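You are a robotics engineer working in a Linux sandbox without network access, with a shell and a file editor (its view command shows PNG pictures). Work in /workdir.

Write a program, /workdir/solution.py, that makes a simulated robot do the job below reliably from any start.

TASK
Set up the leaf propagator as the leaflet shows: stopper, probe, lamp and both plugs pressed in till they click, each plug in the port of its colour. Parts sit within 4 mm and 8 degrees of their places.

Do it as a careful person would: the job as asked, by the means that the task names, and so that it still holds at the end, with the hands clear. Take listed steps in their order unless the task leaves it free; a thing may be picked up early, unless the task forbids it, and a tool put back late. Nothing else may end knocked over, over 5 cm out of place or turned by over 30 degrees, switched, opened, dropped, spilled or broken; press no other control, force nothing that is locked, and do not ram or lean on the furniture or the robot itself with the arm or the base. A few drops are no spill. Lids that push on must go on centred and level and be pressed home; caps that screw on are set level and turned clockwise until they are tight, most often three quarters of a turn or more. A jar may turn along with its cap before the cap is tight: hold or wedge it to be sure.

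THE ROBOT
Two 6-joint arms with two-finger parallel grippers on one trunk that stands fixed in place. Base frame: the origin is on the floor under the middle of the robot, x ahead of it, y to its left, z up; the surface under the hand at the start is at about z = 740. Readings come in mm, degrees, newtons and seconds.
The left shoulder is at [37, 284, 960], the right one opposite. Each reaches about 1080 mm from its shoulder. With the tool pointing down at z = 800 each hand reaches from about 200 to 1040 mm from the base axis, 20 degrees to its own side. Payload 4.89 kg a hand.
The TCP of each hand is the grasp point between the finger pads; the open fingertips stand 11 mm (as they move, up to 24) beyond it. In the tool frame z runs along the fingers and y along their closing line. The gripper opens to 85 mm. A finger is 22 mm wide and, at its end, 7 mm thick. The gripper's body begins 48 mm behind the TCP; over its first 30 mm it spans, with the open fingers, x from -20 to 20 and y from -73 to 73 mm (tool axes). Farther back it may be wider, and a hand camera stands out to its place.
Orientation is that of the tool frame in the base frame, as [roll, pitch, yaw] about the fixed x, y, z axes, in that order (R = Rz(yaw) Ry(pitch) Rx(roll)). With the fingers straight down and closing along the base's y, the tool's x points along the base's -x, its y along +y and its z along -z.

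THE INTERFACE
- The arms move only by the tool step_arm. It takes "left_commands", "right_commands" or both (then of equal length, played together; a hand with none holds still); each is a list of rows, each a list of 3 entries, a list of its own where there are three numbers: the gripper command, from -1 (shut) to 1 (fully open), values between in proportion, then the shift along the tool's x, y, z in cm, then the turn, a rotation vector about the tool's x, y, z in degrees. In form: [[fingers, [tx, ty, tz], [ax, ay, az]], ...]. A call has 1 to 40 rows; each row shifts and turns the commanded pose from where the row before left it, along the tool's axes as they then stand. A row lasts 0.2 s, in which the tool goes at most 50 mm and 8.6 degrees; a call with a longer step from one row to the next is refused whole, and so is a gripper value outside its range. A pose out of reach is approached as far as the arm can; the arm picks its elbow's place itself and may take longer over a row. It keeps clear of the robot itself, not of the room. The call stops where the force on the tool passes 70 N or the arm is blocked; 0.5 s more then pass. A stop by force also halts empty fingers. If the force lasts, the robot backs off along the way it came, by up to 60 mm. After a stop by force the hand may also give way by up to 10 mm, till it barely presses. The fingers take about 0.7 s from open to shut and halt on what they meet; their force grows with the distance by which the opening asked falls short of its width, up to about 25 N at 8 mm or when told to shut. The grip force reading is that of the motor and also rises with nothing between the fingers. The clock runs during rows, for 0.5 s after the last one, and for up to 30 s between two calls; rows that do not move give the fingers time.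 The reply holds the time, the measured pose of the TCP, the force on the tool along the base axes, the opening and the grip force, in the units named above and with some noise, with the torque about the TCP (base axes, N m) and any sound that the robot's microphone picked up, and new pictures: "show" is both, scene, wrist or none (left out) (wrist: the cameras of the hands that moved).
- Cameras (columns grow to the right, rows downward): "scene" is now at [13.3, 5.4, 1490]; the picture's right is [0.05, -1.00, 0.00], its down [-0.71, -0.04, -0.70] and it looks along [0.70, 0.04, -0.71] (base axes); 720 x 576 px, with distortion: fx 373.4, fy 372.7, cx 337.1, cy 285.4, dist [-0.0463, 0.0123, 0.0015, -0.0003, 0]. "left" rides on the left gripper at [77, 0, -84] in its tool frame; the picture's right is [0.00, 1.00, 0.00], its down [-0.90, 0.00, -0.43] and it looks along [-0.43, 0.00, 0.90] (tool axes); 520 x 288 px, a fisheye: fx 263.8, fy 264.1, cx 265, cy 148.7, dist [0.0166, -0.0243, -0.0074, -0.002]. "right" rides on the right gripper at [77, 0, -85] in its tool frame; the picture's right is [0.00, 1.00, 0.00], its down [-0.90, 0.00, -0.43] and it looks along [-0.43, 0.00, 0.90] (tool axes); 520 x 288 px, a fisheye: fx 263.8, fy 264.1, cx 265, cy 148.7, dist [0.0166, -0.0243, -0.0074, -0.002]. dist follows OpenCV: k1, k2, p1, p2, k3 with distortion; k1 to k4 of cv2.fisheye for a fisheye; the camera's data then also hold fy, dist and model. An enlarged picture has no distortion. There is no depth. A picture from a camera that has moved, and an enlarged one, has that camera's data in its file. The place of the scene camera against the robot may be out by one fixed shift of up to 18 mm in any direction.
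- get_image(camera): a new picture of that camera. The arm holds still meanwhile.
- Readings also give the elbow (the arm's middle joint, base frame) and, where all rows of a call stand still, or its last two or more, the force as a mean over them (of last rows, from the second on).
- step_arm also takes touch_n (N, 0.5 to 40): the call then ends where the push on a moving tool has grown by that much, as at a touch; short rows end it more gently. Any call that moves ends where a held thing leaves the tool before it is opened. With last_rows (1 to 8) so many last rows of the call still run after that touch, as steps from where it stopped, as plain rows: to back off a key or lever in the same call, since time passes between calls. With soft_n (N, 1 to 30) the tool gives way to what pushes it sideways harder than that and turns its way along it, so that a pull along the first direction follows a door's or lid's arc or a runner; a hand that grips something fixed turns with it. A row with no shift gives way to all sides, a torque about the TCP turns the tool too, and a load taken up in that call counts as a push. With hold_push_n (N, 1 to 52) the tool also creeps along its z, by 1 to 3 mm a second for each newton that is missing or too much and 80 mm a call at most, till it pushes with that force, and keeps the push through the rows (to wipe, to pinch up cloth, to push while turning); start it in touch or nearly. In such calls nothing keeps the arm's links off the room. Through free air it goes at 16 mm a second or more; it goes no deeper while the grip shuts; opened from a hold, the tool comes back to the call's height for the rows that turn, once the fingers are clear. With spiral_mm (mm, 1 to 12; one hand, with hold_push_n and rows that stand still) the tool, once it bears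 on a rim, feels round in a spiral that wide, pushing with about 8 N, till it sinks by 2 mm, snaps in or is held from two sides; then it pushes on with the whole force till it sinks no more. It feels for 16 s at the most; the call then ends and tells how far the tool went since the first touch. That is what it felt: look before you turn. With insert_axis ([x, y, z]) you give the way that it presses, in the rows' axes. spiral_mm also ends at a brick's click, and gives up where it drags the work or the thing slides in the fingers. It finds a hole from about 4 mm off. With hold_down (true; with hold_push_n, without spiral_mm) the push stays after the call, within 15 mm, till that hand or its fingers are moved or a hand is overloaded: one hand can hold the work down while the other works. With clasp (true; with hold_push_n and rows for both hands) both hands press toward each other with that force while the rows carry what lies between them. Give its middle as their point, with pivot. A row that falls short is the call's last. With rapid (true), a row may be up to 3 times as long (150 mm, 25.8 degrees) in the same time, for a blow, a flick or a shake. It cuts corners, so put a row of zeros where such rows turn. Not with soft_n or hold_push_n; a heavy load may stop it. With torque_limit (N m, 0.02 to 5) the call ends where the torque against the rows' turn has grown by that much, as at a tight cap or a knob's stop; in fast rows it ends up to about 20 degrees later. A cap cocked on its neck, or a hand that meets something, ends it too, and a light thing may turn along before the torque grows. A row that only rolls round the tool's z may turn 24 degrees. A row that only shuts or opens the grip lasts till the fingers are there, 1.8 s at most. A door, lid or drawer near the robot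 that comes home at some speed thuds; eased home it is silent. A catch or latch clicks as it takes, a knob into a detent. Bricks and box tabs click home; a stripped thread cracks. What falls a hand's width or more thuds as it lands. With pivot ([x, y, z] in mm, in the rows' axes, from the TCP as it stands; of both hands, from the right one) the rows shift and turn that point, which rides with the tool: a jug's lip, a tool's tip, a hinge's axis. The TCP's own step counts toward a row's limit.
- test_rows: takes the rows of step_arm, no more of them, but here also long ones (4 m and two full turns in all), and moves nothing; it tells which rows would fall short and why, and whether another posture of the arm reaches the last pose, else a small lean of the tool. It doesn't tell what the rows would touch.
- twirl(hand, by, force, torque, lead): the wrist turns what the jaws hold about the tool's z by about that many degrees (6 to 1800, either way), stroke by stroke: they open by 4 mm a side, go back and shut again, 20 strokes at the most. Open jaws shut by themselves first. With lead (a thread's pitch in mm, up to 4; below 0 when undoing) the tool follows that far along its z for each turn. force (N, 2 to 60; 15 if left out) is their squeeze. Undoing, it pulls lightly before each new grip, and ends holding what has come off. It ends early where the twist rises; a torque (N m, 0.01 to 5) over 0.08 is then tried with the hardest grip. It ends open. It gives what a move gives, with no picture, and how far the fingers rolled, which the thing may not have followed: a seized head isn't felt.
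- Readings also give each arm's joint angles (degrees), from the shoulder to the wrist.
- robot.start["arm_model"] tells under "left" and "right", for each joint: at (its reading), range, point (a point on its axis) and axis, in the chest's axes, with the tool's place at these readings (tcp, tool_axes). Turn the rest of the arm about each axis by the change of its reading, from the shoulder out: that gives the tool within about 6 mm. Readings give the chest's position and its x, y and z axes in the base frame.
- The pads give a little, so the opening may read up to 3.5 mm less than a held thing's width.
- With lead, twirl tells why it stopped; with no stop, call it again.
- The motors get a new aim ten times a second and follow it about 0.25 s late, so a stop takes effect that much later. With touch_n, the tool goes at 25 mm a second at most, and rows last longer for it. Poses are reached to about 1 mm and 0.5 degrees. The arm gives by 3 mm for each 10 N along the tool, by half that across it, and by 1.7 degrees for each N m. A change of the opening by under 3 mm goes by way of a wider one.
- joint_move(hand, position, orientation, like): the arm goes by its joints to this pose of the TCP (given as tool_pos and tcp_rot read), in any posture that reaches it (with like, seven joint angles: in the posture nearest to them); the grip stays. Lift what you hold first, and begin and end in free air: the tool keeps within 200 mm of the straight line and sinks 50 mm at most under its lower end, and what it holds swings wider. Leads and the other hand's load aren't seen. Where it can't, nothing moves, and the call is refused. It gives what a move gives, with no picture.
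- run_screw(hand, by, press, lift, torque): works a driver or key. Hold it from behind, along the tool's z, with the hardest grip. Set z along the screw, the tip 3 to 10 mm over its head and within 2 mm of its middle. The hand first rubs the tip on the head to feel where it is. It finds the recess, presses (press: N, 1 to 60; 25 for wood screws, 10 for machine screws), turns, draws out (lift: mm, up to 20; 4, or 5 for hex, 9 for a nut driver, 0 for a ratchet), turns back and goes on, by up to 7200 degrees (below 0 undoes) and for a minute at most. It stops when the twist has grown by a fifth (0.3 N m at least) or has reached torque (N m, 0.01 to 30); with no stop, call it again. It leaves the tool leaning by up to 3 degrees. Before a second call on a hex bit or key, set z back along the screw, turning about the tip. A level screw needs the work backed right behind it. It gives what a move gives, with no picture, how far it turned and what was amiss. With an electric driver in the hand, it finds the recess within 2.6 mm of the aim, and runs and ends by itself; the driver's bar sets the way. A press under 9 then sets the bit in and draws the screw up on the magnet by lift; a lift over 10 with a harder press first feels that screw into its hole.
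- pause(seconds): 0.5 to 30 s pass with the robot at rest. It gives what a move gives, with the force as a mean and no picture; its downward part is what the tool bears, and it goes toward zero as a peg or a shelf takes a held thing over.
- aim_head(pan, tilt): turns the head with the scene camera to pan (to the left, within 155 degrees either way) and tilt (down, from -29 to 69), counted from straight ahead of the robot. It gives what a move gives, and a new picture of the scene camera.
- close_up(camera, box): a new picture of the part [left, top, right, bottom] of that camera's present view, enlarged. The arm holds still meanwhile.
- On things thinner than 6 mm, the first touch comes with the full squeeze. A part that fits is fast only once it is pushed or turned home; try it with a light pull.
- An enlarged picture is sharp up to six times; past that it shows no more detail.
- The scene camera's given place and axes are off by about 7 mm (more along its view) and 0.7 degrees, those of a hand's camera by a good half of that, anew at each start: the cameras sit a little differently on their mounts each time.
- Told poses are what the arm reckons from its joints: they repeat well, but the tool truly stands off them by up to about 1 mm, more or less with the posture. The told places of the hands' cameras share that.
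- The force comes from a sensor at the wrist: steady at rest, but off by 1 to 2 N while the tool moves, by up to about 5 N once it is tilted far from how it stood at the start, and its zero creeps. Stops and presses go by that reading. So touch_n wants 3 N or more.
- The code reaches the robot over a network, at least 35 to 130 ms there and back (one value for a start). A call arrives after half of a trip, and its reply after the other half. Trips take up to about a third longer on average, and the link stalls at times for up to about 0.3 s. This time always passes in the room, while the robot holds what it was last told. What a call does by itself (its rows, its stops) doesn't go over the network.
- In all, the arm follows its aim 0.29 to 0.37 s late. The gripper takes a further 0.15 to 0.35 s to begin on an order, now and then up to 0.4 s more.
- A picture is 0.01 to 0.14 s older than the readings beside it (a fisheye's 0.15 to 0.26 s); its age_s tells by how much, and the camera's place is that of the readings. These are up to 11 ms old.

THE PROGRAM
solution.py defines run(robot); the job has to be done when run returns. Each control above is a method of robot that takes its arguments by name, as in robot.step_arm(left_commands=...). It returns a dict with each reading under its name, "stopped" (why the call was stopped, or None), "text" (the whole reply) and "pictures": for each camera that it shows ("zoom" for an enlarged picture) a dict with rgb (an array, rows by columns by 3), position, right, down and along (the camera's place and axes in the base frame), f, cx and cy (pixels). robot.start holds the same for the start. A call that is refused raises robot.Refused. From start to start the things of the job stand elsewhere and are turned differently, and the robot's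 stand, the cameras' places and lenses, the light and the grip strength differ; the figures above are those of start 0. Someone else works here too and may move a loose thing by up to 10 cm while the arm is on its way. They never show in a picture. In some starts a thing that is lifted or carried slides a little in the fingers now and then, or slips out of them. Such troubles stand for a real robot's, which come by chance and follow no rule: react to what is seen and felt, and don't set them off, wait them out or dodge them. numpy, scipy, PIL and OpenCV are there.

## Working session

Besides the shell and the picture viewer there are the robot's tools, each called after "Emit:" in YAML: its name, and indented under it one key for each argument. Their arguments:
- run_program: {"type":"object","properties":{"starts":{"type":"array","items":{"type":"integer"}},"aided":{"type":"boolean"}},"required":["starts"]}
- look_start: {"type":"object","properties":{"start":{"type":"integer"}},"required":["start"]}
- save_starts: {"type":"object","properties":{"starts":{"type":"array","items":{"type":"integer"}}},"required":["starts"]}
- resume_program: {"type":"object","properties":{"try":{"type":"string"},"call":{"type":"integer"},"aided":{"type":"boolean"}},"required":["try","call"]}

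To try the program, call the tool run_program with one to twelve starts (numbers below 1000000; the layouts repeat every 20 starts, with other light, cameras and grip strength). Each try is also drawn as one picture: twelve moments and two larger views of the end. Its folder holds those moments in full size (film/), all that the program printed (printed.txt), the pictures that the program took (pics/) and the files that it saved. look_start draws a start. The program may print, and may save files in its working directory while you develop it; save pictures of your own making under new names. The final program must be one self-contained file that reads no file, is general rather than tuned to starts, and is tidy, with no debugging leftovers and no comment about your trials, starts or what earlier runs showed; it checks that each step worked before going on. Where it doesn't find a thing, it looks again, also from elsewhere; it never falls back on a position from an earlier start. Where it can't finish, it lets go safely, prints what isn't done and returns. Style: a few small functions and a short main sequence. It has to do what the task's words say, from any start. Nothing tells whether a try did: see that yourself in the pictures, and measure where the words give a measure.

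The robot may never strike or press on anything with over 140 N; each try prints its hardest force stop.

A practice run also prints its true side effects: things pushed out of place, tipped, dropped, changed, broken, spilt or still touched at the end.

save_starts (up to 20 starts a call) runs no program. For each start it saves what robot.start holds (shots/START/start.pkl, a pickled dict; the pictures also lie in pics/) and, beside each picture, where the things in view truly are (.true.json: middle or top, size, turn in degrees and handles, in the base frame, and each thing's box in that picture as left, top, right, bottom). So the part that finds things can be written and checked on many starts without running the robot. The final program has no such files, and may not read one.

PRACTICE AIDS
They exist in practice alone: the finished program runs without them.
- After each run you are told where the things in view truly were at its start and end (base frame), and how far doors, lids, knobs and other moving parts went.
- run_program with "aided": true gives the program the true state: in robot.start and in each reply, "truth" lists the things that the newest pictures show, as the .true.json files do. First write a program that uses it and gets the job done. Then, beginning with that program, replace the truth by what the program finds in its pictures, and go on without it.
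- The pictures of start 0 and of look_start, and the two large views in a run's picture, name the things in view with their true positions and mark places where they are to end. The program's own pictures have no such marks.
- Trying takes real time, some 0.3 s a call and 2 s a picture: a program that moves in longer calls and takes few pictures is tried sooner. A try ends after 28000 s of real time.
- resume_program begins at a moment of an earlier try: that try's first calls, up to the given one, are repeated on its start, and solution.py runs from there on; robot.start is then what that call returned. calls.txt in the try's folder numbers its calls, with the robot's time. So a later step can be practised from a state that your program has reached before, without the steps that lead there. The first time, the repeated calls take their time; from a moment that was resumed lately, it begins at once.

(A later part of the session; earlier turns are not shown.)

```bash
cd /workdir/dev; cat c_arm.py d_parts.py
```

```text
# ---------------------------------------------------------------- the robot

UPPER_ARM, FOREARM, WRIST, TOOL, SIDEWAYS = 425.0, 392.0, 100.0, 242.0, 134.0
OPEN, HOVER = 85.0, 80.0
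MOUNT = shift(77.0, 0.0, -84.5) @ turn("y", -25.5) @ turn("z", 90)
STILL = [[0, 0, 0], [0, 0, 0]]
OPEN_PADS = [(np.array([[a * x, s * y, z] for a in (-1, 1) for y in (42.55, 49.55) for x, z in ((8, 10.2), (10.75, 7.4), (10.75, -27))]),
              "any") for s in (-1, 1)]


def tip(width):
    """How far the fingertips stand beyond the TCP at this opening."""
    return np.interp(width, [0, 15, 30, 45, 60, 85], [24.3, 24.4, 23.7, 21.8, 18.9, 11.0])


def fingers(width):
    end, half = tip(width), width / 2
    return [box((-x, x), (s * half, s * (half + y)), (end - far, end - near))
            for s in (-1, 1) for x, y, near, far in ((8, 7, 0, 4), (11, 7, 3, 38), (8, 14, 20, 38), (19, 28, 38, 62))]


def gripper(width):
    """The gripper and its camera as boxes in the tool frame."""
    return fingers(width) + [box((-20, 20), (-60 - width / 6, 60 + width / 6), (-85, -42)),
                             box((-38, 38), (-42, 42), (-142, -70)), box((62, 104), (-17, 17), (-118, -80))]


def skin(boxes):
    """Points spread over the faces of boxes."""
    clouds = []
    for middle, half in boxes:
        grid = np.array(list(product(*(np.linspace(-1, 1, min(int(h / 8), 4) + 2) for h in half))))
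        clouds.append(apply(middle, grid[np.abs(grid).max(1) > 0.999] * half))
    return np.vstack(clouds)


@cache
def hand(width):
    return skin(gripper(width))


class Link:
    """The robot, its latest readings, its head camera and the number of catches that have been heard to hold."""

    def __init__(self, robot):
        self.robot, self.state = robot, robot.start
        self.correction, self.latched = np.eye(4), 0

    def call(self, name, **arguments):
        try:
            self.state = {**self.state, "text": "", **getattr(self.robot, name)(**arguments)}
        except self.robot.Refused as refusal:
            raise Trouble(f"{name} was refused: {refusal}") from refusal
        self.latched += sum(line.count("snap") - line.count("pop") for line in self.state["text"].splitlines() if line.startswith("heard"))
        return self.state

    def zoom(self, camera, centre, half):
        size = np.array(self.robot.start["pictures"][camera]["rgb"].shape[1::-1])
        half = np.minimum(half, size / 2)
        centre = np.clip(centre, half, size - half)
        return self.call("close_up", camera=camera, box=np.r_[centre - half, centre + half].round(1).tolist())["pictures"]["zoom"]

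    def overview(self, balls):
        """Enlarged pictures of balls in the room, taken by the head's camera."""
        lens, views = self.call("aim_head", pan=0, tilt=48)["pictures"]["scene"], []
        camera = self.correction @ pose(lens["position"], np.array([lens[k] for k in ("right", "down", "along")]).T)
        for centre, radius in balls:
            q = apply(inv(camera), centre)
            picture = self.zoom("scene", q[:2] / q[2] * lens["f"] + [lens["cx"], lens["cy"]], lens["f"] * radius / q[2] * np.array([1, 0.8]))
            views.append(View(picture, camera, centre, radius))
        return views


class Arm:
    def __init__(self, link, side):
        self.link, self.side, self.sign = link, side, 1 if side == "left" else -1
        start = link.robot.start
        self.shoulder = np.add(start["chest position"], start["arm_model"][side]["point"][0])
        self.rest = shift(560, self.sign * 360, TABLE + 450) @ DOWN
        self.opening, self.mount, self.cast = OPEN, MOUNT, None
        self.load = self.held = None

    def reading(self, name):
        return np.array(self.link.state[f"{self.side}_{name}"], float)

    @property
    def pose(self):
        return pose(self.reading("tool_pos"), Rotation.from_euler("xyz", self.reading("tcp_rot"), degrees=True).as_matrix())

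    @property
    def width(self):
        return float(self.reading("grip_width"))

    @property
    def holding(self):
        return self.load is not None and self.width > 7

    @property
    def cloud(self):
        """Points on the hand and on what it holds, in the tool frame."""
        return skin(gripper(self.width) + (placed(self.held, self.load.boxes) if self.load else []))

    def sees(self, point):
        q = apply(inv(self.pose @ self.mount), point)
        return q[2] < 320 and angle(q, UP) < 24

    def wrist(self, position, pointing):
        """The wrist's middle, the normal of the arm's plane and the axis of the last joint but one."""
        middle = position - TOOL * pointing
        out = middle - self.shoulder
        yaw = np.arctan2(out[1], out[0]) + self.sign * np.arcsin(min(1, SIDEWAYS / np.hypot(*out[:2])))
        normal = np.array([-np.sin(yaw), np.cos(yaw), 0])
        return middle, normal, unit(np.cross(pointing, normal))

    def roll(self, T):
        axis = self.wrist(T[:3, 3], T[:3, 2])[2]
        return np.degrees(np.arctan2(axis @ T[:3, 1], -axis @ T[:3, 0]))

    def joints(self, T):
        """The places of the arm's joints from the elbow to the flange, or None if the pose is out of reach."""
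        middle, normal, axis = self.wrist(T[:3, 3], T[:3, 2])
        inner = middle - WRIST * axis
        outer = inner + self.sign * (SIDEWAYS - 7) * normal
        root = self.shoulder - self.sign * 7 * normal
        length, along = np.linalg.norm(outer - root), unit(outer - root)
        if (not 175 < length < UPPER_ARM + FOREARM - 10 or middle[0] < 280 or outer[2] < TABLE + 100
                or abs(self.roll(T)) > 170 or abs(normal @ T[:3, 2]) > 0.9):
            return None
        foot = (UPPER_ARM ** 2 - FOREARM ** 2 + length ** 2) / (2 * length)
        elbow = root + foot * along + np.sqrt(UPPER_ARM ** 2 - foot ** 2) * np.cross(along, normal)
        return np.array([elbow, outer, inner, middle, middle + 100 * T[:3, 2]])

    def crowding(self, poses, cloud, obstacles):
        """How close the arm and the points on its tool come to obstacles; infinite if they touch or are out of reach."""
        joints = [self.joints(T) for T in poses]
        if any(places is None for places in joints):
            return np.inf
        spine = np.vstack([np.linspace(places[:-1], places[1:], 5).reshape(-1, 3) for places in joints])
        room = np.r_[distance(spine, obstacles) - np.resize([72, 70, 70, 60], len(spine)), distance(np.vstack([apply(T, cloud) for T in poses]), obstacles)]
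        return np.exp(-room / 6).sum() if room.min() > 0 else np.inf

    def path(self, A, B, stride=45.0):
        """Poses on the straight way from A to B, with the wrist rolling within its range."""
        rolls = self.roll(A), self.roll(B)
        swing = max(abs(rolls[1] - rolls[0]) + angle(A[:3, 2], B[:3, 2]),
                    np.degrees(Rotation.from_matrix(A[:3, :3].T @ B[:3, :3]).magnitude()))
        count, poses = int(max(gap(A, B) / stride, swing / min(7.0, stride / 4))) + 1, []
        for t in np.arange(1, count) / count:
            position, pointing = A[:3, 3] * (1 - t) + B[:3, 3] * t, unit(A[:3, 2] * (1 - t) + B[:3, 2] * t)
            x = -self.wrist(position, pointing)[2]
            poses.append(pose(position, np.c_[x, np.cross(pointing, x), pointing]) @ turn("z", rolls[0] * (1 - t) + rolls[1] * t))
        return poses + [B]

    def step(self, rows, **options):
        command = float(np.clip(self.opening / OPEN * 2 - 1, -1, 1))
        return self.link.call("step_arm", **{f"{self.side}_commands": [[command, *row] for row in rows]}, **options)

    def go(self, *goals, stride=45.0, **options):
        """Moves straight from goal to goal; returns why it was stopped, if it was."""
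        poses, rows = [self.pose], []
        for goal in goals:
            poses += self.path(poses[-1], goal, stride)
        for A, B in zip(poses, poses[1:]):
            move = inv(A) @ B
            twist = Rotation.from_matrix(move[:3, :3]).as_rotvec(degrees=True)
            pieces = int(np.linalg.norm(twist) / 8.5) + 1
            rows += [[(move[:3, 3] / 10 / pieces).tolist(), (twist / pieces).tolist()]] * pieces
            rows += [STILL] * any(B is goal for goal in goals)
        for k in range(0, len(rows), 40):
            if self.step(rows[k:k + 40], **options)["stopped"]:
                break
        return self.link.state["stopped"]

    def reach(self, *goals, **options):
        """Moves straight from goal to goal and insists on getting to the last."""
        stopped = self.go(*goals, **options)
        if stopped or gap(self.pose, goals[-1]) > 8:
            raise Trouble(f"the {self.side} hand fell short: {stopped}")

    def grip(self, opening):
        self.opening = opening
        self.step([STILL])

    def look(self, centre, radius):
        """An enlarged picture of a ball in the room, taken by the hand's camera."""
        self.link.call("pause", seconds=0.5)
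        camera, lens = self.pose @ self.mount, self.link.robot.start["pictures"][self.side]
        q = apply(inv(camera), centre)
        pixel = np.array([lens["cx"], lens["cy"]]) + lens["f"] * np.radians(angle(q, UP)) * unit(q[:2])
        picture = self.link.zoom(self.side, pixel, lens["f"] * max(np.arctan(radius / np.linalg.norm(q)), 0.15))
        return View(picture, camera, centre, radius, placed(self.pose, fingers(self.width)), self.cast)


# ---------------------------------------------------------------- the parts

SIDES = ((1, 0), (0, 1), (-1, 0), (0, -1))
WELL, SOCKET, BLUE_PORT, YELLOW_PORT = (-35.25, -13.55), (-35.25, 76.6), (78.1, -43.6), (78.1, 31.6)
FLOOR, LEDGE, DECK, ROOF, VENT = 12.0, 22.0, 30.0, 62.0, 71.0
SPARE_HOLE, LEAD = (17.6, -12.0, 32.0), 380.0
HOLES = [(31 * a, 31 * b) for a, b in product((-1, 1), repeat=2)]
UPRIGHT, LYING = np.eye(4), turn("y", -90)


def around(colour, out, along, across, weight, skew=0):
    """Four like patches about the middle of a pattern."""
    return [(colour, a * out - b * skew, b * out + a * skew, *((across, along) if a else (along, across)), weight) for a, b in SIDES]


def block(w, h, low, high, x=0.0, y=0.0):
    return box((x - w / 2, x + w / 2), (y - h / 2, y + h / 2), (low, high))


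def from_above(tips, spins, leans, beyond=0):
    """Poses of the fingertips that come down on each of the tip poses, or beyond it, turned and leaning in each way."""
    return [T @ turn("z", spin) @ shift(z=11 * np.sin(np.radians(abs(lean))) / 2) @ DOWN @ turn("y", lean) @ shift(z=beyond)
            for T, spin, lean in product(tips, spins, leans)]


@dataclass(eq=False)
class Part:
    """A thing on the bench. Its frame is upright, with the origin on the face that it rests on when it is in place."""
    name: str
    boxes: list
    marks: list = ()                # its pattern of colours, as seen from above
    level: float = 0.0              # the height of that pattern over the bench
    period: tuple = (0, 360)        # the turns under which it looks different
    shapes: tuple = ()              # its outlines, each with the colour inside it
    paint: tuple = ()               # its coloured solids
    rests: tuple = (UPRIGHT,)       # the attitudes in which it may lie
    tips: list = ()                 # where the fingertips may take it
    depth: float = 0.0              # how far it sinks into its place
    clicks: bool = False
    tied: object = None             # the part at the other end of its lead
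    pose: np.ndarray = None
    views: tuple = ()               # the close views that have shown it in this pose
    failures: int = 0
    missed: tuple = ()              # its poses in the hand for the grasps that have failed
    fast: bool = False              # seen in its place or, if it is to click, heard to

    @cached_property
    def size(self):
        return np.linalg.norm(np.ptp(corners(self.boxes), axis=0)) / 2

    @cached_property
    def coat(self):
        """For each of its colours, points on its surface and their normals."""
        pieces = [(colour, *surface(points, 300 // len(self.paint))) for points, colour in self.paint]
        return [(colour, *(np.vstack([piece[k] for piece in pieces if piece[0] == colour]) for k in (1, 2)))
                for colour in dict.fromkeys(colour for _, colour in self.paint)]

    @cached_property
    def feet(self):
        """Points with which it may touch what it rests on."""
        solids = [points for points, _ in self.shapes if is_solid(points)] if self.rests[1:] else [corners([b]) for b in self.boxes]
        return np.vstack([np.vstack([points[::len(points) // 50 + 1], surface(points, 120 // len(solids))[0]]) for points in solids])

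    @property
    def middle(self):
        points = corners(self.boxes)
        return apply(self.pose, (points.min(0) + points.max(0)) / 2)

    @property
    def lying(self):
        return self.pose is not None and abs(self.pose[2, 2]) < 0.8

    def standing(self, view, count=1):
        """Scores and poses that the part may have if it stands on the bench."""
        found = search(view, self.marks, TABLE + self.level, self.period, count) if self.marks else []
        return [(score, T @ shift(z=-self.level)) for score, T in found]

    def settle(self, T, *views):
        """The pose near T that fits the views, and how well it fits."""
        tilt = 1.5 if T[2, 2] > 0.998 else 4
        pivot = pose(corners(self.boxes).mean(0), T[:3, :3].T)
        return fit(views, self.shapes, T, [6, 6, 1, tilt, tilt, 8], 4 + self.size / 25, pivot)

    def orient(self, view):
        """Settles what the outlines leave open about the pose."""

    def holds(self):
        """Poses of the fingertips on the part, each with the part's width there."""
        return self.tips

    def spins(self):
        """The turns that make no difference in its place."""
        return range(0, 360, self.period[1])


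class Peg(Part):
    """A round handle with a pin. If it stands, its lead leaves it along its x; if it lies, x is up."""

    def __init__(self, name, colour, width, length, pin, lead=None):
        thick, depth = max(d for d, _ in pin), max(z for _, z in pin)
        handle = solid(disc(width - 2, 0), disc(width, 1.2), disc(width, length - 1.4), disc(width - 2.6, length))
        super().__init__(name, [block(width * 0.85, width * 0.85, 0, length), block(thick, thick, -depth, 0)], depth=depth, clicks=True,
                         shapes=((handle, colour), (solid(*(disc(d, -z) for d, z in pin)), "any")), paint=((handle, colour),),
                         rests=(UPRIGHT, LYING, turn("y", -90 + np.degrees(np.arctan2((width - pin[-1][0]) / 2, depth + 4))), turn("y", 180)))
        self.colour, self.width, self.length, self.lead = colour, width, length, lead

    def settle(self, T, *views):
        """On a level face a peg lies flat or with its pin down; the rim of its handle keeps its height."""
        free, share = super().settle(T, *views)
        plumb = apply(T, self.length / 3 * UP) + (np.arange(9, -9, -0.2)[:, None] - self.width / 2) * UP
        ground = plumb[(distance(plumb, views[-1].covers) < 0) | (plumb[:, 2] < TABLE), 2]
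        if abs(T[2, 2]) > 0.5 or not 0 < len(ground) < len(plumb):
            return free, share
        eye, level = views[-1].pose[:3, 3], ground[0] + self.width / 2
        frame = pose(eye + (T[:3, 3] - eye) * (level - eye[2]) / min(T[2, 3] - eye[2], -1)) @ turn("z", heading(-T[:, 2]))
        best = max((fit(views, self.shapes, frame @ rest, [6, 6, 0.3, 0.1, 3, 8], 5, inv(rest)) for rest in self.rests[1:3]), key=second)
        return best if best[1] > share - 0.15 else (free, share)

    def orient(self, view):
        turns = [self.pose @ turn("z", spin) for spin in range(0, 360, 3)]
        if self.lying:
            self.pose = max(turns, key=lambda T: T[2, 0])
        elif self.lead:
            line = np.linspace([self.width, 0, self.lead], [self.width + 14, 0, self.lead - 2], 8)
            self.pose = turns[sample(view.colours[self.colour], view.project(np.array([apply(T, line) for T in turns]))).sum(1).argmax()]

    def holds(self):
        spins = (-30, -15, 0, 15, 30, 150, 165, 180, 195, 210) if self.lead else range(0, 360, 20)
        if self.pose[2, 2] > 0.8:
            tips = from_above([shift(z=max(5, self.length - 20))], spins, (0, -20, 20, -35, 35))
        elif self.pose[2, 2] < -0.8:
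            tips = from_above([shift(z=self.length - 4) @ turn("x", 180)], spins, (-45, 45))
        else:
            sink, edge = self.width / 2 - 1.5, self.lead + 3 if self.lead else 2
            tips = [slanted(sink, edge, lean) for lean in (15, 25, 35, 45, 55)]
            tips += from_above([shift(1.5 - sink, 0, z) @ turn("y", 90) for z in (self.length - 7, -1.5)], (0, 180), (0, -20, 20, -40, 40, -55, 55))
            middles = [shift(1.5 - sink, y, (self.length - self.depth) / 2) @ turn("y", 90) for y in (0, -6, 6)]
            return wide(self.width, tips) + wide(self.length + self.depth, from_above(middles, (90, 270), (0, -20, 20, -40, 40)))
        return wide(self.width, tips)

    def spins(self):
        return range(0, 360, 20)


def slanted(drop, edge, lean):
    """Fingertips that lean back over a lying peg: they sink by drop below its axis and end at edge on it."""
    sine, cosine = np.sin(np.radians(lean)), np.cos(np.radians(lean))
    corner = pose([-drop, 0, edge + drop * cosine / sine], np.array([[0, 0, -1], [0, -1, 0], [-1, 0, 0]]))
    return corner @ turn("y", lean) @ shift(8.5)


def wide(width, tips):
    return [(T, width) for T in tips]


def base_part():
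    x, y = WELL
    return Part("base", [block(226, 183, 0, FLOOR), box((-113, x - 60), (-91.5, 91.5), (0, DECK)), box((x + 60, 113), (-91.5, 91.5), (0, DECK)),
                         box((-113, 113), (-91.5, y - 60), (0, DECK)), box((-113, 113), (y + 60, 91.5), (0, DECK))],
                [("white", 0, 0, 220, 176, 1), ("blue", *BLUE_PORT, 14, 14, 0.5), ("yellow", *YELLOW_PORT, 14, 14, 0.5),
                 ("white", 0, 100, 220, 12, -0.3), ("white", 122, 0, 12, 176, -0.3), ("white", -122, 0, 12, 176, -0.3)], DECK,
                shapes=((rect(226, 183, DECK), "bright"), (rect(135, 135, DECK, *WELL), "any"), (rect(16.8, 10.5, DECK, *SOCKET), "any"),
                        (disc(21.6, DECK, *BLUE_PORT), "blue"), (disc(21.6, DECK, *YELLOW_PORT), "yellow")))


def grid_part():
    bars = [placed(turn("z", spin), [block(116, thick, 0, 20, 0, y)])[0] for spin in (0, 90) for y, thick in ((-54.25, 7.5), (0, 23), (54.25, 7.5))]
    return Part("grid", bars,
                around("grey", 30, 16, 50, 1) + around("black", 54, 112, 6, 0.5) + around("black", 70, 112, 12, -0.7)
                + around("black", 31, 34, 34, -0.3, 31), 20, (0, 90),
                shapes=((rect(116, 116, 20), "any"), *((rect(39, 39, 20, *hole), "any") for hole in HOLES)),
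                paint=tuple((corners([bar]), "black") for bar in bars), depth=DECK - FLOOR,
                tips=wide(23, from_above([turn("z", spin) @ shift(31, 0, 13) for spin in range(0, 360, 90)], (0, 180), (0, -15, 15, -28, 28), 8)))


def cell_part():
    pot = (solid(rect(40, 40, 40), rect(32, 32, 0)), "pot")
    tips = from_above([shift(z=25)], range(0, 360, 90), (0, -20, 20)) + from_above([shift(z=22)], range(0, 360, 90), (-40, 40, -55, 55, -90, 90, -135, 135))
    cell = Part("cell", [block(40, 40, 20, 44), block(35, 35, 0, 20), block(30, 30, 44, 49)],
                [("table", 0, 0, 34, 34, -3), ("pot", 0, 0, 64, 64, 2), ("pot", 0, 0, 24, 24, -2)]
                + around("dark", 14, 7, 7, 1) + around("bright", 9, 8, 8, 1, 9), 42, (0, 90),
                shapes=(pot, (rect(37.3, 37.3, 40), "dark")), paint=(pot,), rests=(UPRIGHT, turn("y", -84.3), turn("y", -84.3), turn("y", 180)),
                tips=wide(40, tips), depth=20)
    normals = cell.coat[0][2]
    normals[unit(normals)[:, 2] > 0.9] = 0
    return cell


def dome_part():
    rings = tuple((solid(disc(21, VENT, x), disc(21, ROOF, x)), colour) for x, colour in ((-40, "red"), (40, "blue")))
    return Part("dome", [block(132, 132, 0, ROOF), block(31, 12, ROOF, 80), block(18, 18, ROOF, VENT, -40), block(18, 18, ROOF, VENT, 40)],
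                [("red", -40, 0, 20, 20, 1), ("blue", 40, 0, 20, 20, 1), ("white", 0, 0, 28, 10, 0.3)], 70,
                shapes=((rect(131.6, 131.6, ROOF), "any"), *rings, (disc(9.7, VENT, -40), "any"), (disc(9.7, VENT, 40), "any")), paint=rings,
                tips=wide(12, from_above([shift(z=65)], (0, 180), (0, -20, 20))), depth=40)


def lamp_part():
    post, head, tenon = block(21.8, 15, 0, 149.8), block(33.7, 116.8, 136, 149.2, 0, -66.7), block(16, 10, -20, 0)
    shapes = ((bevelled(post, 1.6), "yellow"), (bevelled(head, 1.9), "yellow"), (corners([tenon]), "yellow"))
    tips = [T @ turn("z", spin) for T in from_above([shift(0, 5, 122)], (90,), (0, 20)) for spin in (0, 180)]
    tips = wide(22, tips + from_above([shift(0, 0, 90)], (90, 270), (-45, 45, -90, 90)))
    tips += wide(15, from_above([shift(z=z) for z in (60, 90)], (0, 180), (-45, 45, -60, 60, -90, 90)))
    return Part("lamp", [post, head, tenon], shapes=shapes, paint=shapes[:2], tips=tips, depth=20, clicks=True,
                rests=(UPRIGHT, turn("y", -87), turn("y", 87), turn("x", -90), turn("x", 180)))


def furniture():
    """The parts block, the leaflet and the wall along the bench's right edge."""
    wood = [("wood", x, y, 64, 36, 1) for x in (-102, -34, 34, 102) for y in (-20, 20)]
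    wood += [("wood", 0, s * 62, 270, 16, -2) for s in (-1, 1)] + [("wood", s * 155, 0, 16, 76, -2) for s in (-1, 1)]
    paper = [("grey", 0, 14, 410, 22, 1), ("grey", 0, -10, 410, 16, -1), ("print", 0, 100, 380, 100, 1), ("table", -232, 5, 24, 20, 0.3),
             ("grey", -195, 10, 24, 16, 0.3), ("grey", 195, 10, 24, 16, 0.3), ("table", 232, 5, 24, 20, 0.1)]
    lean = turn("x", -30)
    sheet = placed(lean, [box((-215, 215), (0, 40), (0, 300))])
    wall, edge = [box((-1500, 1500), (5, 300), (-100, 1000))], [("table", 0, -16, 300, 28, 1), ("table", 0, 16, 300, 28, -1), ("grey", 0, 16, 300, 28, 1)]
    return [Part("parts block", [block(275, 80, 0, 32)], wood, 16, (-180, 0),
                 shapes=((corners([block(275, 80, 0, 32)]), "wood"), (disc(9.7, 0) + SPARE_HOLE, "-wood"))),
            Part("leaflet", sheet, paper, 0, (-130, -50), shapes=((apply(lean @ turn("x", 90), rect(424, 300, 0, 0, 150)), "bright"),)),
            Part("wall", wall, edge, 0, (174, 187))]
```

```bash
cd /workdir/dev; cat e_bench.py
```

```text
# ---------------------------------------------------------------- the bench: what stands where, and ways through it

OVERVIEW = [([620, 270, TABLE], 400), ([680, -20, TABLE], 300), ([680, -340, TABLE], 420)]
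SURE = 0.55


class Bench:
    def __init__(self, robot):
        self.link = Link(robot)
        self.arms = [Arm(self.link, side) for side in ("left", "right")]
        self.base, self.grid, self.dome, self.lamp = base_part(), grid_part(), dome_part(), lamp_part()
        self.cells, self.furniture = [cell_part() for _ in HOLES], furniture()
        self.block = self.furniture[0]
        self.stopper = Peg("stopper", "red", 18.8, 16, [(9, 0), (9, 11)])
        self.probe = Peg("probe", "blue", 16, 30, [(9, 0), (9, 16), (3.5, 24)], lead=13)
        self.blue_plug, self.yellow_plug = (Peg(f"{colour} plug", colour, 14, 26, [(5, 0), (5, 10), (3, 13)], lead=12) for colour in ("blue", "yellow"))
        for a, b in ((self.probe, self.blue_plug), (self.lamp, self.yellow_plug)):
            a.tied, b.tied = b, a
        self.pegs = [self.stopper, self.yellow_plug, self.blue_plug, self.probe]
        self.things = [self.base, *self.furniture, self.grid, self.dome, self.lamp, *self.cells, *self.pegs]
        self.views = []

    def standing(self, *but):
        """All that is known to stand on the bench."""
        but = (*but, *(arm.load for arm in self.arms))
        return [thing for thing in self.things if thing.pose is not None and thing not in but]

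    def boxes(self, *but):
        return [b for thing in self.standing(*but) for b in placed(thing.pose, thing.boxes)]

    def obstacles(self, arm, *but):
        other = next(other for other in self.arms if other is not arm)
        return self.boxes(*but) + [block(4000, 4000, 0, TABLE), *placed(pose(other.rest[:3, 3]), [block(220, 160, -20, 400)])]

    def floor(self, part):
        """A function that gives, for points, the height of what the part would rest on there."""
        heights = np.full((1400, 1800), TABLE, np.float32)
        tops = [corners([(middle, half - [1, 1, 0])]) for middle, half in self.boxes(part, self.lamp, *self.pegs, *self.furniture[1:])]
        for points in sorted(tops, key=lambda points: points[:, 2].max()):
            cv2.fillConvexPoly(heights, cv2.convexHull((points[:, 1::-1] + [900, 0]).astype(np.int32)), float(np.sort(points[:, 2])[4:].mean()))
        return lambda points: heights[points[..., 0].astype(int).clip(0, 1399), (points[..., 1] + 900).astype(int).clip(0, 1799)]

    def by_nearness(self, point):
        return sorted(self.arms, key=lambda arm: np.linalg.norm(arm.shoulder - point))

    def travel(self, arm, goal):
        """Takes the hand to the goal by the shortest clear way: straight, over things or round them on the near side."""
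        for other in self.arms:
            if other is not arm and gap(other.pose, other.rest) > 20:
                self.travel(other, other.rest)
        here, obstacles, load, cloud = arm.pose, self.obstacles(arm), arm.load, arm.cloud
        if np.abs(here - goal)[:3, :3].max() < 0.02 and gap(here, goal) < 2:
            return
        low, high = sorted((here[2, 3], goal[2, 3]))
        levels = [*np.arange(low + 40, high, 60), *(high + rise for rise in (0, 30, 70, 120, 180, 260))]
        routes = [[goal]] + [[shift(-back, 0, level - T[2, 3]) @ T for T, back in zip((here, goal), backs)] + [goal]
                             for level in levels for backs in product((0, 60, 120, 200, 300), repeat=2)]
        lengths = [sum(map(gap, [here] + route, route)) / 100 for route in routes]
        if load and load.tied and load.tied.pose is not None:
            lengths += np.array([max(LEAD, *(gap(T @ arm.held, load.tied.pose) for T in route)) / 8 for route in routes])
        least, best = np.inf, None
        for length, route in sorted(zip(lengths, routes), key=first):
            if length < least:
                poses = [T for A, B in zip([here] + route, route) for T in arm.path(A, B, 25) if gap(T, here) > 1 or T is goal]
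                cost = length + arm.crowding(poses, cloud, obstacles)
                least, best = min((least, best), (cost, route), key=first)
        if best is None:
            raise Trouble(f"no clear way for the {arm.side} hand")
        arm.reach(*(T for before, T in zip([here] + best, best) if gap(T, before) > 1 or not np.allclose(T, before, atol=0.02) or T is goal),
                  stride=25 if load else 45)

    def viewpoints(self, arm, centre, ranges, but=None, roll=0):
        """Poses of the hand from which its camera sees the centre, the best first. A lying peg is best seen from the side."""
        obstacles, covers, cloud, found = self.obstacles(arm), self.boxes(self.dome, but is not self.lamp and but), hand(OPEN), []
        marks = centre + np.array([(20 * a, 20 * b, 0) for a, b in SIDES + ((0, 0),)])
        for yaw, lean, away in product(range(0, 360, 20), (0, 20, -20), ranges):
            T = pose(centre) @ turn("z", yaw) @ DOWN @ turn("y", lean) @ pose(-away * MOUNT[:3, 2] - MOUNT[:3, 3])
            cost = 20 * arm.crowding([T], cloud, obstacles) + abs(arm.roll(T) - roll) / 60 + abs(lean) / 30 + away / 200
            if but in self.pegs and but.lying:
                cost -= 5 * abs((T @ MOUNT)[:3, 2] @ unit(np.cross(but.pose[:3, 2], UP)))
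            if cost < np.inf:
                found.append((cost + 6 * hidden((T @ MOUNT)[:3, 3], marks, covers).mean(), T))
        return [T for _, T in sorted(found, key=first)]

    def visit(self, centre, ranges, but=None, roll=0, arms=None):
        """Brings a hand's camera to see the centre and returns that arm."""
        for arm in arms or self.by_nearness(centre):
            for T in self.viewpoints(arm, centre, ranges, but, roll)[:3]:
                with suppress(Trouble):
                    self.travel(arm, T)
                    return arm
        raise Trouble("no hand can get a view")

    def overview(self):
        for arm in self.arms:
            self.travel(arm, arm.rest)
        self.views = self.link.overview(OVERVIEW)
        return self.views

    def guesses(self, part, view):
        """Lists of poses that the part may have in the view: first standing on the bench, then in any attitude."""
        yield [T for score, T in part.standing(view, 5 if part in self.cells else 1) if score > 0.2]
        if part.paint:
            known = [(apply(thing.pose, points), colour) for thing in self.standing(part) for points, colour in thing.shapes]
            yield hunt(view, part, self.floor(part), known)

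    def vacant(self, part, T):
        """Whether nothing else is where the part would be."""
        return distance(apply(T, corners(part.boxes[:1]).mean(0, keepdims=True)), self.boxes(part, *self.furniture[1:]))[0] > 2

    def odds(self, part, view, T, share):
        """The share of the part's outline that fits, less allowances for being cut off by the picture or lying oddly."""
        odd = (T[2, 2] < 0.9) * (0.05 + 0.15 * (T[2, 3] > TABLE + 25)) + 0.1 * (T[2, 2] < -0.9)
        return (share * min(1, 1.25 * view.inside(view.project(apply(T, part.feet))).mean()) - odd) * self.vacant(part, T)

    def matches(self, part, view, known=()):
        """How well the part fits the view in each of its likely poses, the best first."""
        view, found = view.behind(self.boxes(part)), []
        for bonus, poses in zip((0.1, 0.05, 0), chain([known], self.guesses(part, view))):
            found += [(self.odds(part, view, T, share + bonus), T) for T, share in (part.settle(T, view) for T in poses)]
            if any(odds > 0.8 for odds, _ in found):
                break
        return ranked(found)

    def recognise(self, part, view, least):
        """Sets the part's pose to the one that fits the view best; tells whether any does."""
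        share, T = self.matches(part, view, [part.pose])[0]
        if share >= least:
            part.pose, part.views = T, (view.behind(self.boxes(part)),)
            part.orient(view)
        return share >= least

    def check(self, arm, part):
        """Looks at the part from where the hand is, closely and if need be more widely; tells whether it is there."""
        if self.recognise(part, arm.look(part.middle, part.size + 20), SURE):
            return True
        return (self.recognise(part, arm.look(part.middle, part.size + 120), 0.35)
                and self.recognise(part, arm.look(part.middle, part.size + 20), SURE))

    def inspect(self, part):
        """Goes to look at the part where it is thought to be; tells whether it is there."""
        with suppress(Trouble):
            return self.check(self.visit(part.middle, (190 + part.size, 260 + part.size), part), part)
        return False

    def spot(self, part, views):
        """Up to three places where the part may be in wide views, the likeliest first."""
        found = [(score, T) for view in views for score, T in part.standing(view, 5 if part in self.cells else 1)
                 if not part.paint or score > 0.25 and self.vacant(part, T)]
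        places = []
        for score, T in ranked(found or [item for view in views for item in self.matches(part, view) if item[0] > 0.3]):
            if all(gap(T, other) > 2 * part.size for other in places):
                places.append(T)
        return places[:3]

    def traces(self, part):
        """Poses at which to look for the part: the last known one, then what wider and wider looks suggest."""
        near = next(thing.middle for thing in (part, self.block, self.base) if thing.pose is not None) * [1, 1, 0] + (TABLE + 20) * UP
        yield from self.spot(part, self.views)[:2] if part.pose is None else [part.pose]
        sweep = [self.base.pose[:3, 3] + [x, y, 0] for x, y in product((170, 0, -170), (-440, -220, 0, 220, 440))]
        for k, centre in enumerate([near, near] + sorted(sweep, key=lambda spot: np.linalg.norm(spot - near))):
            with suppress(Trouble):
                yield from self.spot(part, [self.visit(centre, (340, 420), part, 100 * (-1) ** k).look(centre, 190)])[:2]
            if k == 0:
                yield from self.spot(part, self.overview())

    def find(self, part):
        """Finds the part's pose with a hand's camera."""
        if part.pose is not None and not part.lying and any(arm.sees(part.middle) and self.check(arm, part) for arm in self.arms):
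            return
        for part.pose in self.traces(part):
            if self.inspect(part):
                return
        part.pose = None
        raise Trouble(f"the {part.name} is nowhere to be seen")

    def spare(self, part):
        """Poses for the part on a free spot of the bench nearby, each with a cost."""
        spots, boxes = self.base.pose[:3, 3] + [(x, y, 20) for x in range(-260, 200, 20) for y in range(-420, 420, 20)], self.boxes(part)
        cost = np.linalg.norm(spots - part.middle, axis=1) / 200 + np.maximum(460 - spots[:, 0], 0) / 20 + RANDOM.uniform(0, part.failures / 2, len(spots))
        cost -= np.minimum(distance(spots, boxes) - part.size, 110) / 15 + np.minimum(distance(spots + 150 * UP, boxes), 220) / 30
        if part.tied and part.tied.pose is not None:
            cost += np.maximum(np.linalg.norm(spots - part.tied.middle, axis=1) - 280, 0) / 20
        found = []
        for (k, rest), yaw in product(enumerate(part.rests[part.clicks:3]), range(0, 360, 30)):
            T = turn("z", yaw) @ rest
            points = apply(T, part.feet)
            T = shift(*(spots[cost.argmin()] - points.mean(0))[:2], TABLE - points[:, 2].min()) @ T
            found.append((5 * (T[2, 2] < 0.9) * (2 + T[0, 2]), T))
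        return found

    def correct_head(self, true, views=()):
        """Moves all that the head has seen so that the base comes to its true pose."""
        change = true @ inv(self.base.pose)
        self.link.correction = change @ self.link.correction
        for seen in [*views, *(thing for thing in self.things if thing.pose is not None)]:
            seen.pose = change @ seen.pose

    def survey(self):
        """Finds roughly where everything stands, with the head's camera."""
        for arm in self.arms:
            arm.reach(arm.rest)
        views = self.overview()
        guesses = [(score, T, view) for view in views for score, T in self.base.standing(view)]
        score, T, view = max(guesses, key=lambda item: item[0] * item[2].f)
        if score < 0.5:
            raise Trouble("the base is nowhere to be seen")
        T = self.base.pose = fit([view], self.base.shapes, T, [15, 15, 15, 0.5, 0.5, 5], 10)[0]
        self.correct_head(shift(*T[:2, 3], TABLE) @ turn("z", heading(T[:, 0])), views)
        for thing in [*self.furniture, self.grid, self.dome, self.lamp, *self.cells]:
            thing.pose = next(iter(self.spot(thing, views[-1:] if thing in self.furniture else views)), None)
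        for thing in self.furniture[:2]:
            thing.pose = thing.settle(thing.pose, views[-1])[0]

    def calibrate(self, arm, rolls):
        """Finds how the camera sits on the hand, from its own fingers and from the base as seen from three sides."""
        centre, sights, points = apply(self.base.pose, DECK * UP), [], rect(226, 183, DECK)
        for roll in rolls:
            view = self.visit(centre, (330,), self.base, roll * arm.sign, [arm]).look(centre, 200).behind(self.boxes(self.base))
            seen = fit([view], self.base.shapes, self.base.standing(view)[0][1], [10, 10, 10, 1, 1, 3], 10)[0]
            sights.append((view, arm.pose, inv(view.pose) @ seen))
        mount, base, sigma = arm.mount, shift(*seen[:2, 3], TABLE) @ turn("z", heading(seen[:, 0])), [5, 5, 5, 0.6, 0.6, 0.6, 20, 20, 0.5, 0.02, 0.02, 3]
        x = least_squares(lambda x: np.concatenate([x / sigma, *((apply(T @ mount @ nudge(x[:6]) @ seen, points) - apply(base @ nudge(x[6:]), points)).ravel()
                                                                 for _, T, seen in sights)]), np.zeros(12), loss="soft_l1").x
        fingers_only = copy(view)
        fingers_only.covers = []
        for reach, extra in ((5, []), (2.5, [(fingers_only, OPEN_PADS, lambda x: inv(mount @ nudge(x[:6])))])):
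            mount, base = mount @ nudge(x[:6]), base @ nudge(x[6:])
            x, shares = align([(view, self.base.shapes, lambda x, T=T: inv(T @ mount @ nudge(x[:6])) @ base @ nudge(x[6:]))
                               for view, T, _ in sights] + extra, sigma, reach)
        if min(shares[:3]) > 0.5:
            arm.mount, arm.cast = mount @ nudge(x[:6]), tuple(np.mean([view.cast for view, *_ in sights], 0))
            self.correct_head(base @ nudge(x[6:]))
        return min(shares[:3]) > 0.5
```

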